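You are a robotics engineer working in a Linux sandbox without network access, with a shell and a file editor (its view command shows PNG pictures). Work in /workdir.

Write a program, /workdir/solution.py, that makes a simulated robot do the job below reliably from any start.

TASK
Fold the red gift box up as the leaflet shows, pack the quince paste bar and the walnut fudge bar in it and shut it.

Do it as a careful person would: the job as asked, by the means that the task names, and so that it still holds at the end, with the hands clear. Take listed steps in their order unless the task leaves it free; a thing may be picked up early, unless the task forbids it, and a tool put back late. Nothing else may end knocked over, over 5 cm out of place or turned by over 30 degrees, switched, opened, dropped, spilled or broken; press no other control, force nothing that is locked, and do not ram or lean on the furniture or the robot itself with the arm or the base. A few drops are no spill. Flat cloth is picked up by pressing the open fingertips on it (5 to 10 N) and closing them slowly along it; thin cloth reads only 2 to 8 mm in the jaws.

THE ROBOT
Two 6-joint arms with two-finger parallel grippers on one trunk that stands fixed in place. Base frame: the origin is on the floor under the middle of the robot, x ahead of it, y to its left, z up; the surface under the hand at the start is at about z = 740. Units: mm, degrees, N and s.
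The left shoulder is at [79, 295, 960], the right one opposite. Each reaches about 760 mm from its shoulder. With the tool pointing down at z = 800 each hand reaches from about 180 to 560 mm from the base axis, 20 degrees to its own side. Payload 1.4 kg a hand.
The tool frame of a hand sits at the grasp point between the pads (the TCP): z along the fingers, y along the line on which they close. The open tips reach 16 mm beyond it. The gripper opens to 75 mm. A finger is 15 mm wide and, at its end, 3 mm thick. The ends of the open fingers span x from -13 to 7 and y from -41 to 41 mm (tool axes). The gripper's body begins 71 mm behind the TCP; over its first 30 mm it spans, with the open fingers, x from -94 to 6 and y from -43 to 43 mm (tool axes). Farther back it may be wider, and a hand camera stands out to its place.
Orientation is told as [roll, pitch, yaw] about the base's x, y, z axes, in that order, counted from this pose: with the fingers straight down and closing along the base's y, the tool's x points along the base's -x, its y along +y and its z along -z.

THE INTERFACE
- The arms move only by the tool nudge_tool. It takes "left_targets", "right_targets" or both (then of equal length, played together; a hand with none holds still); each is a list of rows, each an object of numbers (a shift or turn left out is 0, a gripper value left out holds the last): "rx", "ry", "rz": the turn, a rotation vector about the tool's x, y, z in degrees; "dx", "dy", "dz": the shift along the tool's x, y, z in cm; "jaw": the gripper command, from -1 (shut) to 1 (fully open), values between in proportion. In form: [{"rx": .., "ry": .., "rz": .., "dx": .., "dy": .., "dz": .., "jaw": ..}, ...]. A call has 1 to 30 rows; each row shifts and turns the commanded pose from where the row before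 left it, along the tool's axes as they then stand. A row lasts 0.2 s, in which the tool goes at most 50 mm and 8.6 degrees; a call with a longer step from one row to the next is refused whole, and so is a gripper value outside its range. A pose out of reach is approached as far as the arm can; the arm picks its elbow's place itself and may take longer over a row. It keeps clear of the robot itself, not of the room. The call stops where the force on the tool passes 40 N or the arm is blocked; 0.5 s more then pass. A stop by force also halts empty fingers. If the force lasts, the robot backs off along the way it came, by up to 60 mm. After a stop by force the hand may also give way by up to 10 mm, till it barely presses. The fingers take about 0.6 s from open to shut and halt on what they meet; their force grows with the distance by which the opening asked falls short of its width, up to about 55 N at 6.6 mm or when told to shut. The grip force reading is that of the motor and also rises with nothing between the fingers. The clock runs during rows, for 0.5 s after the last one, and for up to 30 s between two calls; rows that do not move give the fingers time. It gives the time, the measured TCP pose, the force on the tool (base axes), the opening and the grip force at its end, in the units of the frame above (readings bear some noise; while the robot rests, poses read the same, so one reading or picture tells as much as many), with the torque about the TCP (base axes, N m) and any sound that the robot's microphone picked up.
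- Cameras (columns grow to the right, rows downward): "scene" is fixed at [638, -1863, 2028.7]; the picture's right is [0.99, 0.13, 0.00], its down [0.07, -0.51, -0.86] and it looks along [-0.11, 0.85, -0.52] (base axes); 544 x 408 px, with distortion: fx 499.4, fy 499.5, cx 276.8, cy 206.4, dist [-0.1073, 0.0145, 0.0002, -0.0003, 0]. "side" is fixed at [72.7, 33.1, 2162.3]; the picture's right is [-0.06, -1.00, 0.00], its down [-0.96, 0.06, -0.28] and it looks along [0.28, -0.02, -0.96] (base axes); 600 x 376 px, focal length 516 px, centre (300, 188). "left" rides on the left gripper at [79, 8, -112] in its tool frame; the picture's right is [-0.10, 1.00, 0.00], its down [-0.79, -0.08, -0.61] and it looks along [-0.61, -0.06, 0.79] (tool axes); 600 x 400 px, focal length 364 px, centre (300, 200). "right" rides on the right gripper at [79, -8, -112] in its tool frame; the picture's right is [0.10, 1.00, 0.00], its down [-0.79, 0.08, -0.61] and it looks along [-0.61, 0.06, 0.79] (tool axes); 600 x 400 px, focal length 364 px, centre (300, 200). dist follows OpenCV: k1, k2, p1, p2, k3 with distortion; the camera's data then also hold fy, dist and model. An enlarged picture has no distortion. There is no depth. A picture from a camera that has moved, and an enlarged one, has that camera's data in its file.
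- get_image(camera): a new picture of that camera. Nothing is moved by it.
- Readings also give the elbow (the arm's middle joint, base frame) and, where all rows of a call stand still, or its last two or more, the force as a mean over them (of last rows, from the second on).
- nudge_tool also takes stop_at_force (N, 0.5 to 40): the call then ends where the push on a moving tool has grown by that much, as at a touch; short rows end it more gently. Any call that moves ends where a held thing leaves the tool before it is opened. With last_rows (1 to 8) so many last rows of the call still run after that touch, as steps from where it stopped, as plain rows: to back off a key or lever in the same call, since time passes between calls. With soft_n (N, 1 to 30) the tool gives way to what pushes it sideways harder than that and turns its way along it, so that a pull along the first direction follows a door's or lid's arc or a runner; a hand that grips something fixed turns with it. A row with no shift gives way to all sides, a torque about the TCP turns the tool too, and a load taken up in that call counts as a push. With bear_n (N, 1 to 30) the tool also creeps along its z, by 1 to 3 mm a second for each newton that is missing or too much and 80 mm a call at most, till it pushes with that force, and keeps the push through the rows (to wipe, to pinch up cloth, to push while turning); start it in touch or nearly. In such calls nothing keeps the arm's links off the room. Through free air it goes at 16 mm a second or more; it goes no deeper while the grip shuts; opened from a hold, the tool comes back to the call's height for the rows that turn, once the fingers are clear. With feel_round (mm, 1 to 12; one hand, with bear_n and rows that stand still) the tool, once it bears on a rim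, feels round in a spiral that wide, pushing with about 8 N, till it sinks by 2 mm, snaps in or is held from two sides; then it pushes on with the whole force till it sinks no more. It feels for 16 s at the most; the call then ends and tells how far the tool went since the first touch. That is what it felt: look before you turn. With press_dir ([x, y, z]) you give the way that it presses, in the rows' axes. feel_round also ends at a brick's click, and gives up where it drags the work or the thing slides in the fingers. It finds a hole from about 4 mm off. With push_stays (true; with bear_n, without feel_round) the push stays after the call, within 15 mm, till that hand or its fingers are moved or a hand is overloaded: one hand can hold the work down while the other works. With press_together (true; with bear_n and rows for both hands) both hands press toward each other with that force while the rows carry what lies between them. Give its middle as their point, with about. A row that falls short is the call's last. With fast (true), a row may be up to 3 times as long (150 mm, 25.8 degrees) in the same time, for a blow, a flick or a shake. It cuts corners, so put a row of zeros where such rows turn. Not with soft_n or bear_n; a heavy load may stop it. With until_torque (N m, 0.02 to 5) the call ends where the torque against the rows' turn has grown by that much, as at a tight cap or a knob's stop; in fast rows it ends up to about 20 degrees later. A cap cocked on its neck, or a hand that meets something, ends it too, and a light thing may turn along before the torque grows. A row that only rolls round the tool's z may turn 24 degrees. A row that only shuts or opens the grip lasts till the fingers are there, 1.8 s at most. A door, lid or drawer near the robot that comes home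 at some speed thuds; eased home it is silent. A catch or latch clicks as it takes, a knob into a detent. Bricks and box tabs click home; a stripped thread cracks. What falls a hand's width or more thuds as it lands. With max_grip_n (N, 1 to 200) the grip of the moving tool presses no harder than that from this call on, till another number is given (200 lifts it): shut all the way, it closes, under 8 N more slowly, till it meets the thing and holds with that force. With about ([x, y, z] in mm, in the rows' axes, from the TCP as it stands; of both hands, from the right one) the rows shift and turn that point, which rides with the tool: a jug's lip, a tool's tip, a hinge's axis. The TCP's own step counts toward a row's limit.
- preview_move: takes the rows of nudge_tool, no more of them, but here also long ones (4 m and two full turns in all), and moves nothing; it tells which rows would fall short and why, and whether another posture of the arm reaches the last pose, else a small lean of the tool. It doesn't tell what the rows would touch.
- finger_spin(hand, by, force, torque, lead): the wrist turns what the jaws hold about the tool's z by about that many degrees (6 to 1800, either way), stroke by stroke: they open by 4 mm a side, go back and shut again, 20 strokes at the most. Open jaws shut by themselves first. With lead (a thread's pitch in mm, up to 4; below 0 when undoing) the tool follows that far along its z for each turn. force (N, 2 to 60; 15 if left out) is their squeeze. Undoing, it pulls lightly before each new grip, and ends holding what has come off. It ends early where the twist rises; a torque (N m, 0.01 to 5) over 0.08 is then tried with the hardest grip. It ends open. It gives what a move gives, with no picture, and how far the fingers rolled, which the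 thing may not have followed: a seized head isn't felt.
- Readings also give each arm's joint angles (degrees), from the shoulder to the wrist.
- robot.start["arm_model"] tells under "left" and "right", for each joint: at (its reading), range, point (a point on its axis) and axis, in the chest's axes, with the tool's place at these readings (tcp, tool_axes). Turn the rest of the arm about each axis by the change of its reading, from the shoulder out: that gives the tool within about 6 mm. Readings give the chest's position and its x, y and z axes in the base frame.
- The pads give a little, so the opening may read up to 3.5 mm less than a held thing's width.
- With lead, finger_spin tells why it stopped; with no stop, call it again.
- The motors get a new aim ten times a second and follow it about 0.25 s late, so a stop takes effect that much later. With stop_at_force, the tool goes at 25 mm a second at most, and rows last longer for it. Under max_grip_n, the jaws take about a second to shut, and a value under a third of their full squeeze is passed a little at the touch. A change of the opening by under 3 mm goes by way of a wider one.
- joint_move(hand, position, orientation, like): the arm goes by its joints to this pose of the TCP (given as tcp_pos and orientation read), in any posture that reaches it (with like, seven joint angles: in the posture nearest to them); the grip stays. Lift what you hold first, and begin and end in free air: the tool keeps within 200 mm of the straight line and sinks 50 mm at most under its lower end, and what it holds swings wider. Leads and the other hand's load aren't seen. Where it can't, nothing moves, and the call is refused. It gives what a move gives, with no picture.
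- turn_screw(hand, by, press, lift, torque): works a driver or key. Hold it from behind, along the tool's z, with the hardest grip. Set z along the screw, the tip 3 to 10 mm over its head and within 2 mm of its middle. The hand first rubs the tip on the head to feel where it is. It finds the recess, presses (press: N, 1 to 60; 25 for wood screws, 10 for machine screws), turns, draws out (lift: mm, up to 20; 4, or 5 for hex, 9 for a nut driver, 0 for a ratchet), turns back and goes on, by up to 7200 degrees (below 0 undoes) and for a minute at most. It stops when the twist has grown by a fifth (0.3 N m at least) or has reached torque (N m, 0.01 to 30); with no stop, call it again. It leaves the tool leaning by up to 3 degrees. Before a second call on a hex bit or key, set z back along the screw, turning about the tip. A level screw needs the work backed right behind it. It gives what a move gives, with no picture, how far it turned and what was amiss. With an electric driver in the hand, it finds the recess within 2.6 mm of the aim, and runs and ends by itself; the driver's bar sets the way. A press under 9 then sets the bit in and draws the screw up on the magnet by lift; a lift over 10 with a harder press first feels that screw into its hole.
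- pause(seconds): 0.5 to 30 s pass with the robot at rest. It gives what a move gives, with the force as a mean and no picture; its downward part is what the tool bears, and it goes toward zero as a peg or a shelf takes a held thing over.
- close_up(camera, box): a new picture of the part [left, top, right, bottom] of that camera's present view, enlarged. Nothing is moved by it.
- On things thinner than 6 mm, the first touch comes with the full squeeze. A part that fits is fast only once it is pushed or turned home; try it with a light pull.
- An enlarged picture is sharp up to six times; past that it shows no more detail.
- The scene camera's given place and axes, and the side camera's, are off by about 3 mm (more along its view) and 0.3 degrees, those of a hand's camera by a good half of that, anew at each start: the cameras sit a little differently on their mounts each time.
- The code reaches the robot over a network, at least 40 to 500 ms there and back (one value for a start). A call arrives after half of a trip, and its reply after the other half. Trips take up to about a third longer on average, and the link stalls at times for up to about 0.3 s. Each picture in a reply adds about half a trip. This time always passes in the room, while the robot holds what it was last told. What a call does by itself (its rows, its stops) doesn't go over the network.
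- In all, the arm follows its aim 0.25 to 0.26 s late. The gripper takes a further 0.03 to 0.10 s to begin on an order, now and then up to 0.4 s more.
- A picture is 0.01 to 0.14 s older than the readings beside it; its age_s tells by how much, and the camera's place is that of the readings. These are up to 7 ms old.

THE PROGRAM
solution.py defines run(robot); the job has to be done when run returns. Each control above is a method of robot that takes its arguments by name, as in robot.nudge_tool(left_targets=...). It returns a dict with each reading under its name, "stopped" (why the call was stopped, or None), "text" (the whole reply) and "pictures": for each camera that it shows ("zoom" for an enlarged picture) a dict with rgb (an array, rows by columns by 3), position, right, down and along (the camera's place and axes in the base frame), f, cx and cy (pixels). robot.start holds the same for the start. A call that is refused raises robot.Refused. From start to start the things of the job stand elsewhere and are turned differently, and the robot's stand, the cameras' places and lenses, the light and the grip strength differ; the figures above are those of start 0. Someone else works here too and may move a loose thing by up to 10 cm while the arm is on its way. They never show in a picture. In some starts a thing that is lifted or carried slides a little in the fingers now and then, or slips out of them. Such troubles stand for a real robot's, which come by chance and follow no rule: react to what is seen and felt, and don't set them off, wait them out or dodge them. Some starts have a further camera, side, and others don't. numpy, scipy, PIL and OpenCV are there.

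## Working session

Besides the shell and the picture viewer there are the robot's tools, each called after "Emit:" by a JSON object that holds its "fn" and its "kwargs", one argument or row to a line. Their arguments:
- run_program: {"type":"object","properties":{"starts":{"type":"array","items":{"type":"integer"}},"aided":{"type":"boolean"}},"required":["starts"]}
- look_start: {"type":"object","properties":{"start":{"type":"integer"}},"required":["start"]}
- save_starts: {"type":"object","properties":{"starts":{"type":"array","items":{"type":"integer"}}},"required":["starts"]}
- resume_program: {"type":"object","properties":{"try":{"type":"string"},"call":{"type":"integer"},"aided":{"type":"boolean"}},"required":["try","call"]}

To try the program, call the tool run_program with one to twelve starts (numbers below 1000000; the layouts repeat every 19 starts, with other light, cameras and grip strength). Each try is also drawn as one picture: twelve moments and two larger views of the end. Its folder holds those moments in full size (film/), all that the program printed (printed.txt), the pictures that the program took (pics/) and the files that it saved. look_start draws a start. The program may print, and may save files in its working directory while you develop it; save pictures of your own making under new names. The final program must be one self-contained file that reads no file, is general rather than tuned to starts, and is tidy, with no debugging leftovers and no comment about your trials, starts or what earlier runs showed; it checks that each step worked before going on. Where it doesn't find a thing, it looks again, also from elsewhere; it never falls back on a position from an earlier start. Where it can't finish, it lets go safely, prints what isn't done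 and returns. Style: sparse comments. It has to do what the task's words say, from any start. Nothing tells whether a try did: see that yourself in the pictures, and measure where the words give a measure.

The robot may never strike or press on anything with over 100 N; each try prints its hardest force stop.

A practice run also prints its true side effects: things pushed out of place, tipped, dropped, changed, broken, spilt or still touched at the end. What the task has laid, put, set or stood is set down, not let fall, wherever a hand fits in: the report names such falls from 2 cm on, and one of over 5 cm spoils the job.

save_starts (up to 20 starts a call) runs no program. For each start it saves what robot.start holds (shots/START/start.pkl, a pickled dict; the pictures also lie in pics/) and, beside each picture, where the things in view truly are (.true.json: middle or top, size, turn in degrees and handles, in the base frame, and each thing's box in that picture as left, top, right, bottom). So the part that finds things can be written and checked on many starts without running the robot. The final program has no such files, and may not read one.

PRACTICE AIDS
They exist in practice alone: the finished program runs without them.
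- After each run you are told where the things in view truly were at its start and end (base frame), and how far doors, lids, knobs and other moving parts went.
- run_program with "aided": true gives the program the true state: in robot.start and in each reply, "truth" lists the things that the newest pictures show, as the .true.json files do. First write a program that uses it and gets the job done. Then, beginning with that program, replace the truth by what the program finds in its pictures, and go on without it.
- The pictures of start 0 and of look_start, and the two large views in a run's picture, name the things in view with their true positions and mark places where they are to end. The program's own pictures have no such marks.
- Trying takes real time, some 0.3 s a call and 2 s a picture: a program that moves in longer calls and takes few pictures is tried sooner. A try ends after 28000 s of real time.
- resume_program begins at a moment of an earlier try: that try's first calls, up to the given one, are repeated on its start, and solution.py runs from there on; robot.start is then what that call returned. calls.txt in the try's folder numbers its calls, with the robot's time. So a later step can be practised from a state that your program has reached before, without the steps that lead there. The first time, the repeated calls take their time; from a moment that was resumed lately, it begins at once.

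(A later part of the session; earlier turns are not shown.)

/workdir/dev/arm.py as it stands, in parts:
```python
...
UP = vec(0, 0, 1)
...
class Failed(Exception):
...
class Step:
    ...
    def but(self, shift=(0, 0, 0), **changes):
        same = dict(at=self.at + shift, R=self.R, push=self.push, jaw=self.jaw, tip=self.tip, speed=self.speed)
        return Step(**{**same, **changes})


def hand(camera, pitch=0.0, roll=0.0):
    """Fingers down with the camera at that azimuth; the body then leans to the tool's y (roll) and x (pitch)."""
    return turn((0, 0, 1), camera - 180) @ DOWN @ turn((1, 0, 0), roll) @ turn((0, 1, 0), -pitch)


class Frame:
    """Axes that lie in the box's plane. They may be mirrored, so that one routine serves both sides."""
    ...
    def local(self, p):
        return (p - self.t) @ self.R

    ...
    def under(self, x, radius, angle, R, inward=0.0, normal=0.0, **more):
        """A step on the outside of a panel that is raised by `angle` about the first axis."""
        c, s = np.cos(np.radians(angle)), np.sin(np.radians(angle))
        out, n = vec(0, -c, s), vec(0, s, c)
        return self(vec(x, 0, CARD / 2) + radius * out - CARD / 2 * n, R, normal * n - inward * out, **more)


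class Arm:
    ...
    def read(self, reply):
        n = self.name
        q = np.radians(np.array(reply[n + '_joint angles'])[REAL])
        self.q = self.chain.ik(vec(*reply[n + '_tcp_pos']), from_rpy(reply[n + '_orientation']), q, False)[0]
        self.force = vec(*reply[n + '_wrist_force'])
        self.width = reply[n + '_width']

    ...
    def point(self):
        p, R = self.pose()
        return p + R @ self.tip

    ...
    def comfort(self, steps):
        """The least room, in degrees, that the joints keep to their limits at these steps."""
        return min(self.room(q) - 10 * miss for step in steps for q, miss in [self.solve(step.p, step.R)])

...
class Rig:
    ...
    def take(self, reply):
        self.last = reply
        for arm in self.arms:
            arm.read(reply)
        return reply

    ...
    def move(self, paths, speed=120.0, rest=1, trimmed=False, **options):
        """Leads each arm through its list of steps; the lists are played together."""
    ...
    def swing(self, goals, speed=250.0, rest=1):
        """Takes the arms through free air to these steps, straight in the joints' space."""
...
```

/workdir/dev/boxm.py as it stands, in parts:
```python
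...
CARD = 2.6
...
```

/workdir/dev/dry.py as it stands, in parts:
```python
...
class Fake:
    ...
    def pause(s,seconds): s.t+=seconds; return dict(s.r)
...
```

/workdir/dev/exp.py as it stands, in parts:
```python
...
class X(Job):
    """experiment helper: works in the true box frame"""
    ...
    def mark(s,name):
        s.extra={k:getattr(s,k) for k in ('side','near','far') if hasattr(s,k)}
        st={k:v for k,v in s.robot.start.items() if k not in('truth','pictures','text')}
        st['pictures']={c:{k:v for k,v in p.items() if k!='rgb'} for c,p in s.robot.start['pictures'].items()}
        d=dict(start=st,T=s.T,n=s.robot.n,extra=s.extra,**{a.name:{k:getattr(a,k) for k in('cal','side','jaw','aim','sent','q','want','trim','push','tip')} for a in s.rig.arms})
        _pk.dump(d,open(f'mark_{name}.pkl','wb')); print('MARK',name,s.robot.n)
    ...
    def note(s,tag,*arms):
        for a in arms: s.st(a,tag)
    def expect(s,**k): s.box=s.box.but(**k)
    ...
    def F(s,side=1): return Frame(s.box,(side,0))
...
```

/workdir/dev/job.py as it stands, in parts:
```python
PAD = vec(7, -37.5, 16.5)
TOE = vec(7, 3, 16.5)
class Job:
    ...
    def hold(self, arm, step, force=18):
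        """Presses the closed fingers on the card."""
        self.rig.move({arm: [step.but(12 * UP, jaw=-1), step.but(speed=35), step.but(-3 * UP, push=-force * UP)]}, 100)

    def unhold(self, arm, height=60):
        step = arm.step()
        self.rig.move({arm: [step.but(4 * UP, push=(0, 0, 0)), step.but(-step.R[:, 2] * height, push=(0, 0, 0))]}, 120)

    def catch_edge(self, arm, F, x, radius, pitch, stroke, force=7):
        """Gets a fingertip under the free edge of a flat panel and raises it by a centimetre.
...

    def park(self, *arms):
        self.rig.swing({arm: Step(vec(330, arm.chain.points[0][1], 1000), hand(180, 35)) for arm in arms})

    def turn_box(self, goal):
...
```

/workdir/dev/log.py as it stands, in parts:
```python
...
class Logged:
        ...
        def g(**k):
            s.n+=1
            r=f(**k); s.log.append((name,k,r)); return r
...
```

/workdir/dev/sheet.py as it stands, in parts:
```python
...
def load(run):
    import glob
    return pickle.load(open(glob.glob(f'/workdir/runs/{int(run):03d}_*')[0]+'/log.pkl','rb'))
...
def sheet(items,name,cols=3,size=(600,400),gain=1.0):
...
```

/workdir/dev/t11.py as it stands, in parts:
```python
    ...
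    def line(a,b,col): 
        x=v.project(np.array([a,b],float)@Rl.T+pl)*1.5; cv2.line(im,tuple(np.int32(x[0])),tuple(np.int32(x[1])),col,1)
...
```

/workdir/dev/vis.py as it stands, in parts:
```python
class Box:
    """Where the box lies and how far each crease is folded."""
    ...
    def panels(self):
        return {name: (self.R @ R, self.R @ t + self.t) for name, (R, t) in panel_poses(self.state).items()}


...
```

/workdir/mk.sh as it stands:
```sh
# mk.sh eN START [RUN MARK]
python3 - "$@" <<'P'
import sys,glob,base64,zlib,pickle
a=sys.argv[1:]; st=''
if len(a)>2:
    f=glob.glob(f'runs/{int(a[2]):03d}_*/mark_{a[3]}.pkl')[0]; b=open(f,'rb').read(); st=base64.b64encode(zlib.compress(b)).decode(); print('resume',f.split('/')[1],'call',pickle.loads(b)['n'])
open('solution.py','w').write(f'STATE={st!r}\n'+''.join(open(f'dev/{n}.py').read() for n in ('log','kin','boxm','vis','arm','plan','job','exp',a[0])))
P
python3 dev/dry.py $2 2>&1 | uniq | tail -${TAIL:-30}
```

```bash
cd /workdir && awk '/def catch_edge/,/def raise_back/' runs/035_start17/solution.py | head -70; python3 - <<'P'
import sys; sys.path.insert(0,'dev'); import sheet
for run in (35,41,42):
    L=sheet.load(run)
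    for i,(n,k,r) in enumerate(L[:8]):
        if n=='nudge_tool': print(run,i,len(k.get('right_targets',[])),r['time_s'],[ (t['name'][13:],t['now']) for t in r.get('truth',[]) if t['name'].endswith('front wall')])
P
```

```text
    def catch_edge(self, arm, F, x, radius, force=7):
        """Gets a fingertip under the free edge of a flat panel and raises it by a centimetre.

        The first stroke drags the edge up by a millimetre, which stays; the second one finds that gap."""
        def at(inward, height, roll, push=(0, 0, 0), speed=None):
            return F((x, inward - radius, height), hand(180, 0, -roll), push, 1, PAD, speed)

        for _ in range(4):
            self.rig.move({arm: [at(-9, 14, 8), at(-9, 0, 8, speed=35), at(-9, -3, 8, (0, 0, -3)),
                                 at(2, -3, 8, (0, 4, -3), 20), at(3, -4, 8, (0, 7, -12)), at(3, -3, 20, (0, 7, -6)),
                                 at(3, -1, 35, (0, 7, -1)), at(3, 1, 35), at(-8, 3, 30)]}, 100)
            self.note('scoop', arm)
            self.rig.move({arm: [at(-8, 2, 12), at(-8, -3, 12, (0, 0, -3), 35), at(2, -3, 12, (0, 4, -3), 20),
                                 at(3, -3, 12, (0, force, -1)), at(3, 3, 14, (0, force, 0.5), 30),
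                                 at(3, 9, 17, (0, force, 1.5), 30)]}, 100)
            self.note('catch', arm)
            if F.local(arm.point())[1] + radius < 3 + 1.3 * force:
                return
            self.rig.move({arm: [at(5, 20, 12), at(-12, 20, 8)]}, 100)
        raise Failed('an edge of the blank could not be lifted')

    def raise_walls(self):
        side, x = self.side, -30
        lid_arm, front_arm = self.arms[::side]
        base, front, back = (Frame(self.box, (side, 0), (0, s), (0, v)) for s, v in ((1, 0), (1, -54.1), (-1, 54.1)))
        press = base((x, 0, CARD), hand(180, 10, 38), jaw=-1, tip=(0, -3, 16.5))
        self.rig.swing({lid_arm: press.but(50 * UP), front_arm: front((x, -75, 60), hand(180, 0, -8), jaw=1, tip=PAD)})
        self.hold(lid_arm, press)
        self.catch_edge(front_arm, front, x, 65)

        def bend(radius, angle, roll, inward, normal, jaw=1):
            return front.under(x, radius, angle, hand(180, 0, -roll), inward, normal, jaw=jaw, tip=(0, -18.75 * (jaw + 1), 16.5))
        self.rig.move({front_arm: [bend(62, 16, 24, 6, 3), bend(61, 28, 36, 4, 5), bend(50, 45, 45, 2, 6),
                                   bend(50, 65, 45, 0, 6, 0.5), bend(50, 85, 45, 0, 6, 0), bend(50, 100, 45, 0, 6, 0)]}, 60)
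        self.note('front up', front_arm)
        self.rig.move({front_arm: [bend(50, 75, 45, 0, 1, 0), bend(52, 50, 45, 0, 0, 0), bend(75, 35, 45, 0, 0, 0),
                                   bend(110, 35, 30, 0, 0, -1), bend(130, 70, 30, 0, 0, -1)]}, 150)
        self.unhold(lid_arm, 90)
        self.note('front off', front_arm)
        self.mark('front')

    def raise_back(self):
35 1 7 90.9 [('front wall', -0.0)]
35 2 0 93.3 [('front wall', 0.0)]
35 3 20 98.1 [('front wall', 0.9)]
35 4 11 101.0 [('front wall', 8.6)]
35 5 11 103.9 [('front wall', 102.7)]
35 6 10 106.6 [('front wall', 50.6)]
35 7 0 109.0 [('front wall', 50.6)]
41 1 7 90.9 [('front wall', -0.0)]
41 2 0 93.4 [('front wall', 0.0)]
41 3 20 98.1 [('front wall', 1.0)]
41 4 5 99.7 [('front wall', 1.0)]
41 5 13 103.0 [('front wall', 10.1)]
41 6 7 105.1 [('front wall', 0.0)]
41 7 8 107.3 [('front wall', 0.0)]
42 1 7 90.9 [('front wall', -0.0)]
42 2 0 93.3 [('front wall', 0.0)]
42 3 20 98.0 [('front wall', 1.0)]
42 4 5 99.7 [('front wall', 1.0)]
42 5 17 104.0 [('front wall', 6.8)]
42 6 6 105.9 [('front wall', 0.3)]
42 7 9 108.3 [('front wall', 0.3)]
```

```bash
cd /workdir && cp dev/job.py dev/job_old1.py && python3 - <<'P'
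s=open('dev/job.py').read()
a=s.index("    def catch_edge"); b=s.index("    def park(")
new='''    def catch_edge(self, arm, F, x, radius, pitch):
        """Gets a finger under the far edge of a row of flat panels.

        The first stroke drags the edge up by friction, which leaves a gap that the second one finds."""
        def at(inward, height, roll, push=(0, 0, 0), speed=None):
            return F((x, inward - radius, height), hand(180, pitch, -roll), push, 1, PAD, speed)

        for _ in range(4):
            self.rig.move({arm: [at(-10, 14, 8), at(-10, 0, 8, speed=35), at(-10, -3, 8, (0, 0, -3)),
                                 at(2, -3, 8, (0, 4, -3), 20), at(3, -4, 8, (0, 6, -12)), at(3, -3, 10, (0, 6, -3)),
                                 at(4, 20, 8, (0, 6, 0), 35), at(9, 45, 8, (0, 6, 0), 35)]}, 100)
            self.note('scoop up', arm)
            self.rig.move({arm: [at(2, 32, 8), at(-10, 32, 8, speed=40)]}, 100)
            self.note('scoop', arm)
            self.rig.move({arm: [at(-10, 8, 12), at(-10, -3, 12, (0, 0, -3), 35), at(2, -3, 12, (0, 4, -3), 20),
                                 at(3, -3, 12, (0, 6, -1)), at(3, 3, 14, (0, 6, 0.5), 30), at(3, 9, 17, (0, 6, 1), 30)]}, 100)
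            self.note('catch', arm)
            if F.local(arm.point())[1] + radius < 13:
                return
            self.rig.move({arm: [at(5, 20, 12), at(-12, 20, 8)]}, 100)
        raise Failed('an edge of the blank could not be lifted')

    def wall_frames(self):
        return (Frame(self.box, (self.side, 0), (0, s), (0, v)) for s, v in ((1, 0), (1, -54.1), (-1, 54.1)))

    def push_wall(self, arm, F, pitch, way):
        """Bends a wall over to its stop with the closed fingers and keeps it there till the crease has set."""
        def bend(radius, angle, roll, normal=0):
            return F.under(-20, radius, angle, hand(180, pitch, -roll), 0, normal, jaw=-1, tip=TOE)
        self.rig.move({arm: [bend(*point) for point in way] + [bend(54, 100, 45, 6), bend(55, 120, 42, 6.5), bend(56, 140, 40, 7)]}, 70)
        self.note('pushed', arm)
        self.rig.move({arm: [bend(56, 142, 40, 9)]})
        self.note('pushed', arm)
        self.rig.take(self.robot.pause(seconds=6))
        self.note('held', arm)
        self.rig.move({arm: [bend(54, 120, 42, 3), bend(54, 95, 45, 1), bend(54, 72, 45).but(speed=20), bend(120, 45, 40)]}, 60)

    def raise_back(self):
        lid_arm, front_arm = self.arms[::self.side]
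        base, _, back = self.wall_frames()
        whole = Frame(self.box, (self.side, 0), (0, -1), (0, -54.1))
        on_front, on_base = (base((-30, v, CARD), hand(180, 5, roll), jaw=-1, tip=TOE) for v, roll in ((-72, -35), (-15, -54)))
        pitch = max((5, 15, 25), key=lambda p: lid_arm.comfort(
            [back.under(-30, r, a, hand(180, p, -roll)) for r, a, roll in ((240, 0, 8), (255, 35, 48), (213, 95, 15))]) - 0.3 * p)
        print('pitch', pitch)
        self.rig.swing({front_arm: on_front.but(70 * UP), lid_arm: back((-30, -240, 60), hand(180, pitch, -8), jaw=1, tip=PAD)})
        self.hold(front_arm, on_front, 20)
        self.note('hold', front_arm)
        self.catch_edge(lid_arm, back, -30, 229.4, pitch)

        def curl(radius, angle, roll, inward=0, normal=0, jaw=1, pitch=pitch, F=back):
            return F.under(-30, radius, angle, hand(180, pitch, -roll), inward, normal, jaw=jaw, tip=(7, -18.75 * (jaw + 1), 16.5))
        self.rig.move({lid_arm: [curl(226, 6, 30, 5), curl(223, 13, 44, 4), curl(212, 22, 52, 3)]}, 80)
        self.rig.move({lid_arm: [curl(318, 28, 52, 0, 1, F=whole), curl(316, 48, 48, 0, 1.5, F=whole)]}, 120, rest=15)
        self.note('whole', lid_arm)
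        self.rig.move({lid_arm: [curl(316, 30, 52, F=whole), curl(210, 22, 52)]}, 150)
        self.note('whole down', lid_arm)
        self.rig.move({front_arm: [on_front.but(2 * UP), on_front.but(12 * UP, speed=15), on_front.but(35 * UP), on_base.but(35 * UP)]}, 100)
        self.expect(front=16)
        self.note('free', front_arm)
        self.hold(front_arm, on_base, 20)
        self.note('hold', front_arm)
        self.rig.move({lid_arm: [curl(210, 35, 52, 0, 1), curl(212, 50, 48, 0, 1.5), curl(213, 65, 38, 0, 2), curl(213, 80, 25, 0, 2),
                                 curl(213, 100, 12, 0, 2)]}, 120, rest=8)
        self.note('curl top', lid_arm)
        self.rig.move({lid_arm: [curl(213, 80, 25), curl(213, 65, 37), curl(213, 50, 45), curl(218, 36, 48), curl(260, 30, 48),
                                 curl(240, 15, 52, jaw=-1), curl(120, 13, 63, pitch=10, jaw=-1)]}, 150)
        self.expect(back=42)
        self.note('curl off', lid_arm)
        self.mark('curl')
        self.push_wall(lid_arm, back, 10, [(54, 28, 65), (53, 50, 62, 1), (53, 75, 52, 4)])
        self.expect(back=80)
        self.unhold(front_arm, 110)
        self.note('back off', lid_arm)
        self.mark('back')

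    def raise_front(self):
        lid_arm, front_arm = self.arms[::self.side]
        base, front, _ = self.wall_frames()
        press = base((-35, 24, CARD), hand(180, 20, 0), jaw=-1, tip=(7, 0, 16.5))
        self.rig.swing({front_arm: front.under(-20, 130, 20, hand(180, 5, -45), jaw=-1, tip=TOE)})
        self.park(lid_arm)
        self.rig.swing({lid_arm: base((-60, 0, 270), hand(180, 40, 0))})
        self.rig.move({lid_arm: [press.but(100 * UP)]}, 200)
        self.hold(lid_arm, press, 18)
        self.note('hold', lid_arm)
        self.push_wall(front_arm, front, 5, [(85, 4, 52), (54, 5, 52), (52, 25, 50, 2), (52, 48, 48, 5), (53, 75, 47, 6)])
        self.expect(front=80)
        self.unhold(lid_arm, 110)
        self.note('front off', front_arm)
        self.mark('walls')

'''
open('dev/job.py','w').write(s[:a]+new+s[b:])
P
cat > dev/e16.py <<'P'
def go(robot):
    x=X(robot); x.raise_back(); x.raise_front(); x.turn_box(Box(410,0,-90))
P
HIT=1 sh mk.sh e16 17 28 S
```

```text
resume 028_start17 call 40
call 49 touch r/front/fing@1
call 56 touch l/lid/body@4 l/tuck/body@5 l/lid/fing@6 l/tuck/arm@6 l/tuck/wrist@7 l/tuck/fing@10
call 57 touch r/front/fing@0 r/fearL/cam@0 r/base/fing@1
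ARMS CLOSE 18 [376.  36. 691.] [412. -42. 785.]
ARMS CLOSE 16 [376.  36. 691.] [414. -39. 781.]
call 67 touch l/base/fing@0 l/back/fing@0 l/lid/body@0 l/bearL/body@0 l/outerL/fing@0 l/back/body@1 l/wingL/body@1
call 70 touch l/front/fing@2
call 71 touch l/front/fing@8
sim time 101.6000000000006
```

Emit:
{"fn": "resume_program", "kwargs": {
  "try": "028_start17",
  "call": 40,
  "aided": true
}}

```text
start 17: the program ran to its end; ended at 193 s after 32 calls; force stops 0; side effects: none; picture: runs/043_start17/film.png
truly, at the start (base frame, mm): red gift box middle [458.0, -45.0, 741.0], turned -49.0 degrees; quince paste bar middle [435.0, 341.0, 749.0], turned -130.0 degrees; red gift box inside top [461.0, -43.0, 743.0], turned -49.0 degrees; walnut fudge bar middle [392.0, -300.0, 749.0], turned -36.0 degrees; red gift box left inner wall middle [333.0, 101.0, 741.0], turned to 0.0 degrees (shut 90.0, open 0.0); red gift box left wall top middle [356.0, 74.0, 741.0], turned to 0.0 degrees (shut 90.0, open 0.0); red gift box left front ear middle [322.0, -18.0, 741.0], turned to -0.0 degrees (shut 90.0, open 0.0); red gift box left outer wall middle [379.0, 47.0, 741.0], turned to -0.0 degrees (shut 90.0, open 0.0); red gift box left back ear middle [452.0, 93.0, 741.0], turned to 0.0 degrees (shut 90.0, open 0.0); red gift box front wall middle [392.0, -101.0, 741.0], turned to 0.0 degrees (shut 90.0, open 0.0); red gift box left lid wing middle [522.0, 143.0, 741.0], turned to 0.0 degrees (shut 90.0, open 0.0); red gift box back wall middle [524.0, 11.0, 741.0], turned to -0.0 degrees (shut 90.0, open 0.0); red gift box right front ear middle [464.0, -183.0, 741.0], turned to -0.0 degrees (shut 90.0, open 0.0); red gift box lid middle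 [588.0, 66.0, 741.0], turned to -0.0 degrees (shut 90.0, open 0.0); red gift box right outer wall middle [536.0, -137.0, 741.0], turned to -0.0 degrees (shut 90.0, open 0.0)
truly, at the end (base frame, mm): red gift box middle [406.0, -4.0, 741.0], turned -91.0 degrees; quince paste bar middle [435.0, 341.0, 749.0], turned -130.0 degrees; red gift box inside top [410.0, -4.0, 743.0], turned -91.0 degrees; walnut fudge bar middle [392.0, -300.0, 749.0], turned -36.0 degrees; red gift box front wall middle [348.0, -3.0, 773.0], turned to 83.2 degrees (shut 90.0, open 0.0); red gift box left front ear middle [350.0, 106.0, 772.0], turned to -0.6 degrees (shut 90.0, open 0.0); red gift box left lid wing middle [493.0, 95.0, 855.0], turned to -0.0 degrees (shut 90.0, open 0.0); red gift box lid middle [491.0, -5.0, 855.0], turned to -0.1 degrees (shut 90.0, open 0.0); red gift box left outer wall middle [408.0, 117.0, 742.0], turned to 0.2 degrees (shut 90.0, open 0.0); red gift box back wall middle [468.0, -5.0, 773.0], turned to 74.7 degrees (shut 90.0, open 0.0); red gift box left back ear middle [470.0, 104.0, 771.0], turned to -0.9 degrees (shut 90.0, open 0.0); red gift box tuck flap middle [513.0, -6.0, 933.0], turned to -1.3 degrees (shut 90.0, open 0.0); red gift box left wall top middle [409.0, 153.0, 742.0], turned to -0.0 degrees (shut 90.0, open 0.0); red gift box right front ear middle [346.0, -112.0, 772.0], turned to -0.6 degrees (shut 90.0, open 0.0); red gift box left inner wall middle [409.0, 188.0, 742.0], turned to -0.0 degrees (shut 90.0, open 0.0); red gift box right lid wing middle [489.0, -106.0, 855.0], turned to 0.1 degrees (shut 90.0, open 0.0)
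truly, parts that move: red gift box left inner wall turns from 90 (shut) to 0 (open) degrees: 0 at the start, 0 to 0 on the way, -0 at the end; red gift box left wall top turns from 90 (shut) to 0 (open) degrees: 0 at the start, 0 to 0 on the way, -0 at the end; red gift box left front ear turns from 90 (shut) to 0 (open) degrees: -0 at the start, -13.2 to 0.1 on the way, -0.6 at the end; red gift box left outer wall turns from 90 (shut) to 0 (open) degrees: -0 at the start, -0 to 3.8 on the way, 0.2 at the end; red gift box left back ear turns from 90 (shut) to 0 (open) degrees: 0 at the start, -7.7 to 0 on the way, -0.9 at the end; red gift box front wall turns from 90 (shut) to 0 (open) degrees: 0 at the start, 0 to 141.4 on the way, 83.2 at the end; red gift box left lid wing turns from 90 (shut) to 0 (open) degrees: 0 at the start, 0 to 0 on the way, -0 at the end; red gift box back wall turns from 90 (shut) to 0 (open) degrees: -0 at the start, -0.4 to 138.7 on the way, 74.7 at the end
uterL=0.7 front=13 back=13 lid=10 outerR=0.7 tuck=3 box 441,-34,741 -20 0
curl top l 51 tip (-34 14 209) err (5 5 2) rot (0 -1 0) F (-6 3 -3) w75.1 | outerL=0.7 front=13 back=93 lid=10 outerR=0.7 tuck=4 box 441,-34,741 -20 0
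curl off l 52 tip (-35 170 28) err (0 2 -1) rot (0 -1 0) F (-5 -4 2) w0.0 | outerL=0.7 front=13 back=43 lid=0.8 outerR=0.7 tuck=1.4 box 441,-34,741 -20 0
MARK curl 52
pushed l 53 tip (-24 17 33) err (5 -4 5) rot (0 -1 -1) F (-4 6 8) w0.0 | bearL=-4 front=13 back=137 lid=-5 tuck=1.4 bearR=-4 box 441,-34,741 -20 0
pushed l 54 tip (-24 17 32) err (6 -5 4) rot (0 -1 -1) F (-5 7 9) w0.0 | bearL=-6 front=13 back=138 lid=-6 tuck=1.4 bearR=-6 box 441,-34,741 -20 0
held l 55 tip (-24 16 32) err (5 -5 5) rot (0 -1 -1) F (-6 7 9) w0.0 | bearL=-8 front=13 back=139 lid=-7 tuck=1.4 bearR=-8 box 441,-34,741 -20 0
back off l 57 tip (-27 140 80) err (4 0 5) rot (0 -1 0) F (1 0 -2) w0.0 | bearL=-0.9 front=13 back=79 tuck=-1.3 bearR=-0.9 box 441,-34,741 -20 0
MARK back 57
hold l 62 tip (-37 23 -2) err (3 2 1) rot (0 0 1) F (-2 -1 25) w0.0 | bearL=-0.9 front=13 back=79 tuck=-1.3 bearR=-0.9 box 441,-34,741 -20 0
pushed r 63 tip (-20 -15 36) err (2 4 3) rot (1 -1 0) F (-1 -6 7) w0.0 | fearL=-5 bearL=-0.9 front=138 back=79 fearR=-5 tuck=-1.3 bearR=-0.9 box 441,-34,741 -20 0
pushed r 64 tip (-20 -13 34) err (2 4 3) rot (1 -1 0) F (-1 -8 8) w0.0 | fearL=-10 bearL=-0.9 front=140 back=79 fearR=-10 tuck=-1.3 bearR=-0.9 box 441,-34,741 -20 0
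held r 65 tip (-20 -13 33) err (2 3 4) rot (1 -1 0) F (-2 -7 8) w0.0 | fearL=-13 bearL=-0.9 front=141 back=79 fearR=-13 tuck=-1.3 bearR=-0.9 box 441,-34,741 -20 0
front off r 67 tip (-21 -142 81) err (8 2 4) rot (1 -2 0) F (-1 1 -2) w0.0 | fearL=-0.6 bearL=-0.9 front=83 back=78 fearR=-0.6 tuck=-1.3 bearR=-0.9 box 441,-33,741 -20 0
MARK walls 67
around l 69 tip (-46 -61 47) err (1 2 1) rot (1 0 0) F (0 0 2) w56.4 | fearL=-0.6 bearL=-0.9 front=83 back=78 fearR=-0.6 tuck=-1.3 bearR=-0.9 box 441,-33,741 -20 0
gripped l 70 tip (-47 -54 47) err (2 2 1) rot (1 0 0) F (-2 0 3) w2.6 | fearL=-0.6 bearL=-0.9 front=91 back=76 fearR=-0.6 tuck=-1.3 bearR=-0.9 box 439,-40,741 -20 0
turned l 71 tip (-46 -56 47) err (-2 0 1) rot (0 0 1) F (3 2 3) w2.6 | fearL=-0.6 bearL=-0.9 front=90 back=75 fearR=-0.6 tuck=-1.3 bearR=-0.9 box 406,-4,741 -91 0
let go l 72 tip (-49 -59 131) err (1 3 -1) rot (1 0 1) F (-1 -2 -2) w48.4 | fearL=-0.6 bearL=-0.9 front=83 back=75 fearR=-0.6 tuck=-1.3 bearR=-0.9 box 406,-4,741 -91 0
MARK A 72
real time 247.4 calls 72
```

```bash
cd /workdir && cat $(ls -d runs/* | tail -1)/printed.txt | cut -c1-200 | head -14
```

```text
pitch 25
hold r 42 tip (-36 -74 -3) err (6 2 3) rot (-1 -1 0) F (-2 -4 27) w0.0 |  box 443,-34,741 -19 0
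scoop up l 43 tip (-31 274 43) err (-3 0 2) rot (1 1 0) F (-1 6 -2) w75.1 | back=5 lid=7 tuck=2.2 box 443,-33,742 -19 0
scoop l 44 tip (-38 292 31) err (3 1 1) rot (0 0 0) F (-5 -1 0) w75.1 | tuck=1.3 box 443,-33,742 -19 0
catch l 45 tip (-29 276 8) err (-6 4 1) rot (0 1 0) F (0 5 -3) w75.1 | back=0.8 lid=1.0 tuck=1.2 box 443,-33,742 -19 0
whole l 47 tip (-35 164 237) err (2 4 -2) rot (1 -1 0) F (1 2 -2) w75.1 | outerL=4 front=35 back=12 lid=10 outerR=3 tuck=3 box 440,-43,773 -19 35
whole down l 48 tip (-35 253 73) err (0 -2 6) rot (-1 0 0) F (-1 -1 2) w75.1 | outerL=2.9 front=13 back=1.2 lid=1.7 outerR=2.7 tuck=1.8 box 443,-35,754 -19 13
free r 49 tip (-28 -12 37) err (1 1 1) rot (0 0 0) F (0 1 2) w0.0 | outerL=0.9 front=13 back=1.1 lid=1.6 outerR=0.9 tuck=1.7 box 439,-37,754 -20 13
hold r 50 tip (-26 -11 -2) err (-2 -4 2) rot (-2 2 0) F (-1 -6 21) w0.0 | outerL=0.7 front=13 back=13 lid=10 outerR=0.7 tuck=3 box 441,-34,741 -20 0
curl top l 51 tip (-34 14 209) err (5 5 2) rot (0 -1 0) F (-6 3 -3) w75.1 | outerL=0.7 front=13 back=93 lid=10 outerR=0.7 tuck=4 box 441,-34,741 -20 0
curl off l 52 tip (-35 170 28) err (0 2 -1) rot (0 -1 0) F (-5 -4 2) w0.0 | outerL=0.7 front=13 back=43 lid=0.8 outerR=0.7 tuck=1.4 box 441,-34,741 -20 0
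MARK curl 52
pushed l 53 tip (-24 17 33) err (5 -4 5) rot (0 -1 -1) F (-4 6 8) w0.0 | bearL=-4 front=13 back=137 lid=-5 tuck=1.4 bearR=-4 box 441,-34,741 -20 0
pushed l 54 tip (-24 17 32) err (6 -5 4) rot (0 -1 -1) F (-5 7 9) w0.0 | bearL=-6 front=13 back=138 lid=-6 tuck=1.4 bearR=-6 box 441,-34,741 -20 0
```

```bash
cd /workdir; cat dev/e11.py dev/e12.py; for r in 023 024 025 026 027; do echo == $r; cut -c1-210 runs/${r}_*/printed.txt | head -24; done
```

```text
def go(robot):
    x=X(robot); L,R=x.L,x.R; rig=x.rig
    x.look((0,-80,0),170)
    F=x.F(1); H=hand(0,42,-5); T=(7,0,16.5)
    x.go(L,x.F(-1)((70,-125,70),hand(0,0,11),jaw=1,tip=(7,37.5,16.5)))
    x.go(R,F((65,-5,50),H,jaw=-1,tip=T)); x.mv(R,[F((65,-5,2),H,tip=T),F((65,-5,2),H,(0,0,-20),tip=T)],60,'press')
    def arc(F,r,th,rad,tan,Hh,tip,**k):
        t=np.radians(th); e=vec(0,-np.cos(t),np.sin(t)); n=vec(0,np.sin(t),np.cos(t))
        return F(vec(70,-54.1,1.3)+r*e-1.3*n,Hh,-rad*e+tan*n,tip=tip,**k)
    for pitch,roll,N,speed in ((0,6,8,60),(0,6,8,60),(0,3,10,100),(0,10,10,100),(0,6,12,100)):
        F=x.F(-1); Hh=hand(0,pitch,roll); T=(0,37.5,16.5)
        print('==',pitch,roll,N,speed)
        x.mv(L,[F((70,-124,30),Hh,jaw=1,tip=T),F((70,-124,0),Hh,tip=T),F((70,-124,-3),Hh,(0,0,-5),tip=T)],70,'down')
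        x.mv(L,[F((70,-119,-3),Hh,(0,3,-5),tip=T),F((70,-116,-3),Hh,(0,N,-5),tip=T)],40,'in')
        if abs(x.box().local(L.point())[1])>105:
            x.mv(L,[arc(F,65,th,N,min(6,th/4),Hh,T) for th in (3,10,20,30)]+[arc(F,65,42,N*.5,6,Hh,T)],speed,'up')
        x.mv(L,[arc(F,65,20,0,0,Hh,T),F((70,-135,30),Hh,tip=T)],80,'off')
        if x.T['front']>8: break
    else:
        if not DRY: return
    x.mark('lifted')
    for top in (60,75,90,105,117,125):
        F=x.F(-1); Hh=hand(0,20,40); T=(7,-3,16); th0=max(12,x.T['front']-6)
        x.mv(L,[arc(F,85,th0,0,0,Hh,T,jaw=-1),arc(F,55,th0,0,0,Hh,T)],80)
        x.mv(L,[arc(F,55,th,0,min(7,(th-th0)/4),Hh,T) for th in np.linspace(th0,top,6)[1:]],60,top)
        if top==117: x.pause(5,L); x.look((0,-50,0),200,'scene')
        x.mv(L,[arc(F,55,top-20,0,1,Hh,T),arc(F,55,top-40,0,0,Hh,T),arc(F,85,max(15,top-60),0,0,Hh,T)],80,'   released')
    x.pause(10,L); x.st(R); x.mark('front')
def go(robot):
    x=X(robot); L,R=x.L,x.R; rig=x.rig
    x.look((-100,0,0),170)
    F=x.F(1); T=(7,0,16.5); H=hand(0,40,0)
    x.mv(R,[R.step().but((0,0,70))]); x.go(R,F((75,0,50),H,jaw=-1,tip=T))
    x.mv(R,[F((75,0,2),H,tip=T),F((75,0,-1),H,(0,0,-15),tip=T)],60,'press')
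    F=x.F(-1); T=(0,3,16)
    def arc(r,th,tan=0,**k):
        t=np.radians(th); e=vec(np.cos(t),0,np.sin(t)); n=vec(-np.sin(t),0,np.cos(t))
        return F(vec(88.3,0,1.3)+r*e-1.3*n,hand(-90,15,-45),tan*n,tip=T,**k)
    x.mv(L,[arc(160,25,jaw=-1),arc(150,9),arc(150,3,speed=40)],80); x.mv(L,[arc(125,4)],40,'under')
    x.mv(L,[arc(118,10,1),arc(110,20,2),arc(100,30,2),arc(85,50,2),arc(58,62,2)],60,'up')
    th0=62
    for top,hold in ((90,0),(90,0),(90,5),(90,15),(90,30),(125,0),(125,10),(125,30),(150,0),(150,15),(172,0)):
        x.mv(L,[arc(55,th,3) for th in np.linspace(th0,top,5)[1:]],90,top)
        if hold: x.pause(hold,L)
        th0=top*.3
        x.mv(L,[arc(55+max(0,70-th)*.8,th) for th in np.linspace(top,th0,5)[1:]],120,'   released')
    x.pause(30,L); x.st(R)
== 023
   look  box 442,104,741 -94 0
press r 53 tip (67 -9 -5) err (-2 4 7) rot (0 1 0) F (2 -2 25) w0.0 |  box 442,104,741 -94 0
== 0 6 8 60
down l 54 tip (-69 -128 -5) err (-1 4 5) rot (0 0 0) F (0 -1 6) w74.9 |  box 442,104,741 -94 0
in l 55 tip (-66 -79 8) err (-2 -42 -8) rot (-7 0 2) F (0 0 -2) w75.0 |  box 443,104,741 -95 0
off l 56 tip (-73 -143 29) err (5 5 1) rot (1 0 0) F (0 3 -1) w75.0 |  box 443,104,741 -95 0
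== 0 6 8 60
down l 57 tip (-71 -129 -5) err (1 5 5) rot (1 0 0) F (0 0 6) w74.9 |  box 443,104,741 -95 0
in l 58 tip (-66 -82 8) err (-2 -40 -8) rot (-7 0 2) F (1 0 -3) w75.0 |  box 445,104,741 -96 0
off l 59 tip (-72 -145 29) err (5 6 1) rot (1 0 0) F (0 2 0) w75.0 |  box 445,104,741 -96 0
== 0 3 10 100
down l 60 tip (-70 -129 -5) err (0 5 5) rot (1 0 0) F (1 0 6) w74.9 |  box 445,104,741 -96 0
in l 61 tip (-66 -70 13) err (-2 -52 -13) rot (-9 -1 2) F (2 -1 -2) w75.0 | front=1 box 447,104,741 -97 0
off l 62 tip (-70 -141 28) err (2 3 2) rot (1 0 0) F (1 4 -1) w75.0 | front=1 box 447,104,741 -97 0
== 0 10 10 100
down l 63 tip (-73 -129 -5) err (3 5 5) rot (1 0 0) F (-1 1 7) w74.6 | front=1 box 447,104,741 -97 0
in l 64 tip (-63 -72 16) err (-5 -50 -16) rot (-9 0 2) F (1 -1 -1) w75.3 | front=1 box 449,104,741 -98 0
off l 65 tip (-72 -144 29) err (5 6 1) rot (1 0 0) F (1 3 -2) w75.3 | front=1 box 449,104,741 -98 0
== 0 6 12 100
down l 66 tip (-69 -127 -5) err (-1 3 5) rot (0 0 0) F (1 -1 7) w75.2 | front=1 box 449,104,741 -98 0
in l 67 tip (-64 -60 21) err (-5 -63 -21) rot (-11 0 2) F (2 0 -1) w75.3 | front=1 box 451,103,741 -99 0
off l 68 tip (-71 -142 28) err (3 4 2) rot (1 0 0) F (0 4 0) w75.3 | front=1 box 451,103,741 -99 0
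real time 100.2 calls 68
== 024
   look  box 442,104,741 -94 0
press r 53 tip (66 -9 -6) err (-1 4 8) rot (0 0 0) F (4 -2 25) w0.0 |  box 442,104,741 -94 0
== 0 6 8 60
down l 54 tip (-69 -127 -5) err (-1 3 2) rot (0 0 0) F (1 0 8) w74.9 |  box 442,104,741 -94 0
in l 55 tip (-64 -96 2) err (-4 -22 -5) rot (-3 1 2) F (-1 -3 1) w75.0 |  box 443,104,741 -95 0
off l 56 tip (-73 -143 30) err (5 6 0) rot (1 -1 0) F (0 3 -1) w75.0 |  box 443,104,741 -95 0
== 0 6 8 60
down l 57 tip (-70 -128 -5) err (0 4 2) rot (0 0 0) F (1 0 9) w74.9 |  box 443,104,741 -95 0
in l 58 tip (-65 -98 2) err (-3 -21 -5) rot (-3 0 1) F (0 -2 0) w75.0 |  box 445,104,741 -96 0
off l 59 tip (-73 -145 29) err (5 7 1) rot (1 0 0) F (0 3 0) w75.0 |  box 445,104,741 -96 0
== 0 3 10 100
down l 60 tip (-70 -128 -5) err (0 4 2) rot (0 0 0) F (1 -1 8) w74.9 |  box 445,104,741 -96 0
in l 61 tip (-65 -84 5) err (-4 -32 -8) rot (-5 0 2) F (1 -2 2) w75.0 |  box 445,105,741 -96 0
off l 62 tip (-72 -138 29) err (3 3 1) rot (0 0 0) F (1 2 -1) w75.0 |  box 445,105,741 -96 0
== 0 10 10 100
down l 63 tip (-73 -127 -5) err (3 3 2) rot (0 0 0) F (0 1 8) w74.9 |  box 445,105,741 -96 0
in l 64 tip (-69 -86 6) err (-1 -31 -9) rot (-5 -1 2) F (0 -3 0) w75.0 |  box 446,105,741 -96 0
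off l 65 tip (-80 -142 30) err (10 6 0) rot (1 -2 -1) F (0 2 -2) w75.0 |  box 446,105,741 -96 0
== 0 6 12 100
down l 66 tip (-70 -127 -5) err (0 3 2) rot (0 0 0) F (2 0 9) w74.9 |  box 446,105,741 -96 0
in l 67 tip (-64 -79 8) err (-4 -39 -11) rot (-6 0 2) F (0 -2 0) w75.0 |  box 447,105,741 -97 0
off l 68 tip (-72 -143 28) err (5 6 2) rot (1 -1 0) F (0 2 -2) w75.0 |  box 447,105,741 -97 0
real time 73.8 calls 68
== 025
   look topL=15 box 443,104,741 -94 0
press r 84 tip (26 -3 -5) err (-1 3 4) rot (0 0 -1) F (4 -3 21) w0.2 | topL=15 box 443,104,741 -94 0
under l 85 tip (-213 -1 2) err (0 1 6) rot (0 0 0) F (-2 3 -1) w0.1 | topL=15 box 443,104,741 -94 0
up l 86 tip (-177 2 51) err (3 -2 0) rot (-1 0 -1) F (-4 3 -1) w0.1 | innerL=11 topL=38 outerL=10 box 443,104,741 -94 0
50 l 87 tip (-150 5 75) err (0 -5 -1) rot (-1 1 0) F (-4 5 0) w0.1 | innerL=10 topL=39 outerL=33 box 443,104,741 -94 0
   released l 88 tip (-183 7 22) err (2 -7 -1) rot (-2 0 0) F (2 -3 2) w0.1 | innerL=4 topL=24 outerL=15 box 443,104,741 -94 0
70 l 89 tip (-115 2 92) err (-6 -2 -1) rot (-1 2 0) F (-3 4 -1) w0.1 | innerL=5 topL=28 outerL=63 box 443,104,741 -94 0
   released l 90 tip (-181 5 23) err (0 -5 -2) rot (-1 0 0) F (2 -3 1) w0.1 | innerL=1 topL=18 outerL=28 box 443,104,741 -94 0
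90 l 91 tip (-82 1 95) err (-6 -1 2) rot (0 2 0) F (-3 5 0) w0.1 | innerL=2 topL=24 outerL=86 box 443,104,741 -94 0
   released l 92 tip (-166 -3 56) err (0 3 0) rot (1 0 0) F (3 -4 0) w0.1 | innerL=1 topL=18 outerL=40 box 443,104,741 -94 0
110 l 93 tip (-52 -1 88) err (-4 1 3) rot (0 1 0) F (-2 3 -1) w0.1 | innerL=2 topL=23 outerL=105 box 443,104,741 -94 0
 +8s l 94 tip (-51 -1 88) err (-4 1 3) rot (0 1 0) F (-1 3 -1) w0.1 | innerL=2 topL=23 outerL=105 box 443,104,741 -94 0
   look innerL=2 topL=23 outerL=105 box 443,104,741 -94 0
   released l 96 tip (-144 -1 79) err (2 1 0) rot (0 0 0) F (1 -2 0) w0.1 | innerL=2 topL=19 outerL=60 box 443,105,741 -94 0
125 l 97 tip (-30 0 77) err (-2 1 2) rot (0 1 0) F (-1 0 3) w0.1 | innerL=2 topL=21 outerL=120 box 443,105,741 -94 0
   released l 98 tip (-120 -1 89) err (1 1 1) rot (1 0 0) F (2 -3 0) w0.1 | innerL=2 topL=19 outerL=64 box 443,105,741 -94 0
 +15s l 99 tip (-121 0 90) err (1 0 1) rot (0 0 0) F (2 -3 2) w0.1 | innerL=2 topL=19 outerL=64 box 443,105,741 -94 0
 r 99 tip (26 -3 -5) err (0 3 4) rot (0 -1 -1) F (5 -3 20) w0.2 | innerL=2 topL=19 outerL=64 box 443,105,741 -94 0
real time 116.5 calls 99
== 026
   look topL=15 box 443,104,741 -94 0
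press r 84 tip (76 -3 -5) err (-1 3 4) rot (0 0 0) F (4 -3 21) w0.2 | topL=15 box 443,104,741 -94 0
real time 21.9 calls 85
Traceback (most recent call last):
  File "solution.py", line 619, in run
    try: go(robot)
         ~~^^^^^^^
  File "solution.py", line 692, in go
    x.mv(L,[arc(160,25,jaw=-1),arc(150,2),arc(125,3)],80,'under')
    ~~~~^^^^^^^^^^^^^^^^^^^^^^^^^^^^^^^^^^^^^^^^^^^^^^^^^^^^^^^^^
  File "solution.py", line 665, in mv
    s.rig.move({a:steps},speed,**k)
    ~~~~~~~~~~^^^^^^^^^^^^^^^^^^^^^
  File "solution.py", line 514, in move
    return self.play(rows, **options)
           ~~~~~~~~~^^^^^^^^^^^^^^^^^
  File "solution.py", line 480, in play
    raise Failed(reply['stopped'])
<run_path>.Failed: stopped in row 13 (left hand): the force on the tool passed its limit at 40 N (the readings are from after the stop); the commanded pose is now the measured one
== 027
   look topL=15 box 443,104,741 -94 0
press r 84 tip (76 -2 -5) err (-1 2 4) rot (0 -1 -1) F (4 -2 22) w0.2 | topL=15 box 443,104,741 -94 0
under l 86 tip (-215 0 3) err (2 0 6) rot (0 0 0) F (-4 3 -2) w0.1 | topL=15 box 443,104,741 -94 0
up l 87 tip (-122 6 63) err (5 -6 -11) rot (-1 1 -1) F (-6 1 3) w0.1 | innerL=1 topL=22 outerL=59 box 443,104,741 -94 0
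90 l 88 tip (-82 2 66) err (-8 -2 -9) rot (-1 3 0) F (-2 3 0) w0.1 | innerL=1 topL=18 outerL=95 box 443,104,741 -94 0
   released l 89 tip (-166 0 45) err (-2 0 -4) rot (0 1 0) F (1 -2 1) w0.1 | innerL=1 topL=17 outerL=45 box 443,104,741 -94 0
90 l 90 tip (-83 0 55) err (-7 0 1) rot (0 2 1) F (-2 3 -2) w0.1 | topL=15 outerL=96 box 443,104,741 -94 0
   released l 91 tip (-169 -1 42) err (1 1 -1) rot (0 0 0) F (3 -1 1) w0.1 | topL=15 outerL=47 box 443,104,741 -94 0
90 l 92 tip (-83 -1 56) err (-7 1 1) rot (0 2 0) F (-4 5 -1) w0.1 | innerL=1 topL=17 outerL=96 box 443,104,741 -94 0
 +5s l 93 tip (-83 -1 56) err (-7 1 1) rot (0 2 0) F (-3 3 -1) w0.1 | innerL=1 topL=17 outerL=96 box 443,104,741 -94 0
   released l 94 tip (-169 0 41) err (0 0 0) rot (0 0 0) F (2 -4 1) w0.1 | innerL=1 topL=17 outerL=54 box 443,104,741 -94 0
90 l 95 tip (-83 0 54) err (-6 0 2) rot (0 2 0) F (-3 4 -2) w0.1 | innerL=1 topL=17 outerL=96 box 443,104,741 -94 0
 +15s l 96 tip (-82 -1 54) err (-6 1 2) rot (0 2 0) F (-2 3 -2) w0.1 | innerL=1 topL=17 outerL=96 box 443,105,741 -94 0
   released l 97 tip (-168 0 39) err (1 0 2) rot (0 0 0) F (3 -3 2) w0.1 | innerL=1 topL=17 outerL=55 box 443,105,741 -94 0
90 l 98 tip (-82 -1 55) err (-7 1 1) rot (0 2 1) F (-3 4 -2) w0.1 | innerL=1 topL=17 outerL=97 box 443,105,741 -94 0
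 +30s l 99 tip (-81 -2 55) err (-8 2 1) rot (0 2 1) F (-2 3 -2) w0.1 | innerL=1 topL=16 outerL=98 box 443,105,741 -94 0
   released l 100 tip (-168 -2 41) err (1 2 0) rot (0 0 1) F (2 -4 2) w0.1 | innerL=1 topL=16 outerL=55 box 443,105,741 -94 0
125 l 101 tip (-56 -1 43) err (-1 1 4) rot (0 0 0) F (-4 1 2) w0.1 | innerL=1 topL=16 outerL=128 box 443,105,741 -94 0
   released l 102 tip (-154 -3 48) err (1 3 1) rot (1 0 0) F (3 -3 1) w0.1 | innerL=1 topL=16 outerL=63 box 443,105,741 -94 0
125 l 103 tip (-55 -3 41) err (-2 3 6) rot (0 0 0) F (-2 1 2) w0.1 | innerL=1 topL=16 outerL=129 box 443,105,741 -94 0
 +10s l 104 tip (-54 -4 40) err (-2 3 7) rot (0 0 0) F (-1 1 1) w0.1 | innerL=1 topL=16 outerL=131 box 444,105,741 -94 0
   released l 105 tip (-152 -2 48) err (0 1 1) rot (0 0 0) F (3 -3 0) w0.1 | innerL=1 topL=16 outerL=76 box 444,105,741 -94 0
125 l 106 tip (-54 -4 40) err (-2 3 7) rot (0 0 0) F (-1 0 2) w0.1 | innerL=1 topL=16 outerL=131 box 444,105,741 -94 0
 +30s l 107 tip (-52 -5 39) err (-4 4 9) rot (0 0 0) F (-1 2 2) w0.1 | innerL=1 topL=16 outerL=133 box 444,106,741 -94 0
```

```bash
cd /workdir && cat dev/rect.py | head -30; ls pics | tr '\n' ' '
```

```text
import pickle,numpy as np,cv2
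log=pickle.load(open('runs/003_start0/log.pkl','rb'))
pics=[r['pictures']['zoom'] for n,k,r in log if n=='close_up']
th=np.radians(162);c=np.array([435,115.]);U=np.array([np.cos(th),np.sin(th)]);V=np.array([-U[1],U[0]])
S=3
us=np.arange(-260,260,1/S);vs=np.arange(310,-150,-1/S)
uu,vv=np.meshgrid(us,vs)
P=np.dstack([c[0]+uu*U[0]+vv*V[0],c[1]+uu*U[1]+vv*V[1],np.full_like(uu,743)])
out=np.zeros(uu.shape+(3,),np.uint8)
for p in pics:
    d=P-p['position'];z=d@p['along'];x=p['f']*(d@p['right'])/z+p['cx'];y=p['f']*(d@p['down'])/z+p['cy']
    m=(x>1)&(x<598)&(y>1)&(y<374)
    im=cv2.remap(p['rgb'],x.astype('f4')-.5,y.astype('f4')-.5,cv2.INTER_CUBIC);out[m]=im[m]
np.save('dev/rect.npy',out)
o=np.clip(out*1.7,0,255).astype('u1')
for u in range(-250,251,50):
    x=int((u+260)*S);cv2.line(o,(x,0),(x,12),(0,0,255),1);cv2.putText(o,str(u),(x-15,28),0,.5,(0,0,255))
for v in range(-100,301,50):
    y=int((310-v)*S);cv2.line(o,(0,y),(12,y),(0,0,255),1);cv2.putText(o,str(v),(15,y+5),0,.5,(0,0,255))
cv2.imwrite('pics/rect.png',o[...,::-1])
blank.png leaf.png rect.png s.png sides0.png sides1.png sides2.png 
```

```bash
cd /workdir && python3 -c "
import numpy as np,cv2
o=np.load('dev/rect.npy'); S=3
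c=o[(310-130)*S:(310+130)*S,(260+60)*S:(260+245)*S]; c=np.clip(c*1.7,0,255).astype('u1').copy()
for v in range(-60,61,10):
    y=(130-v)*S; cv2.line(c,(530,y),(555,y),(0,0,255),1); cv2.putText(c,str(v),(500,y+4),0,.4,(0,0,255))
cv2.imwrite('pics/g.png',c[...,::-1])"
```

```text
(no output)
```

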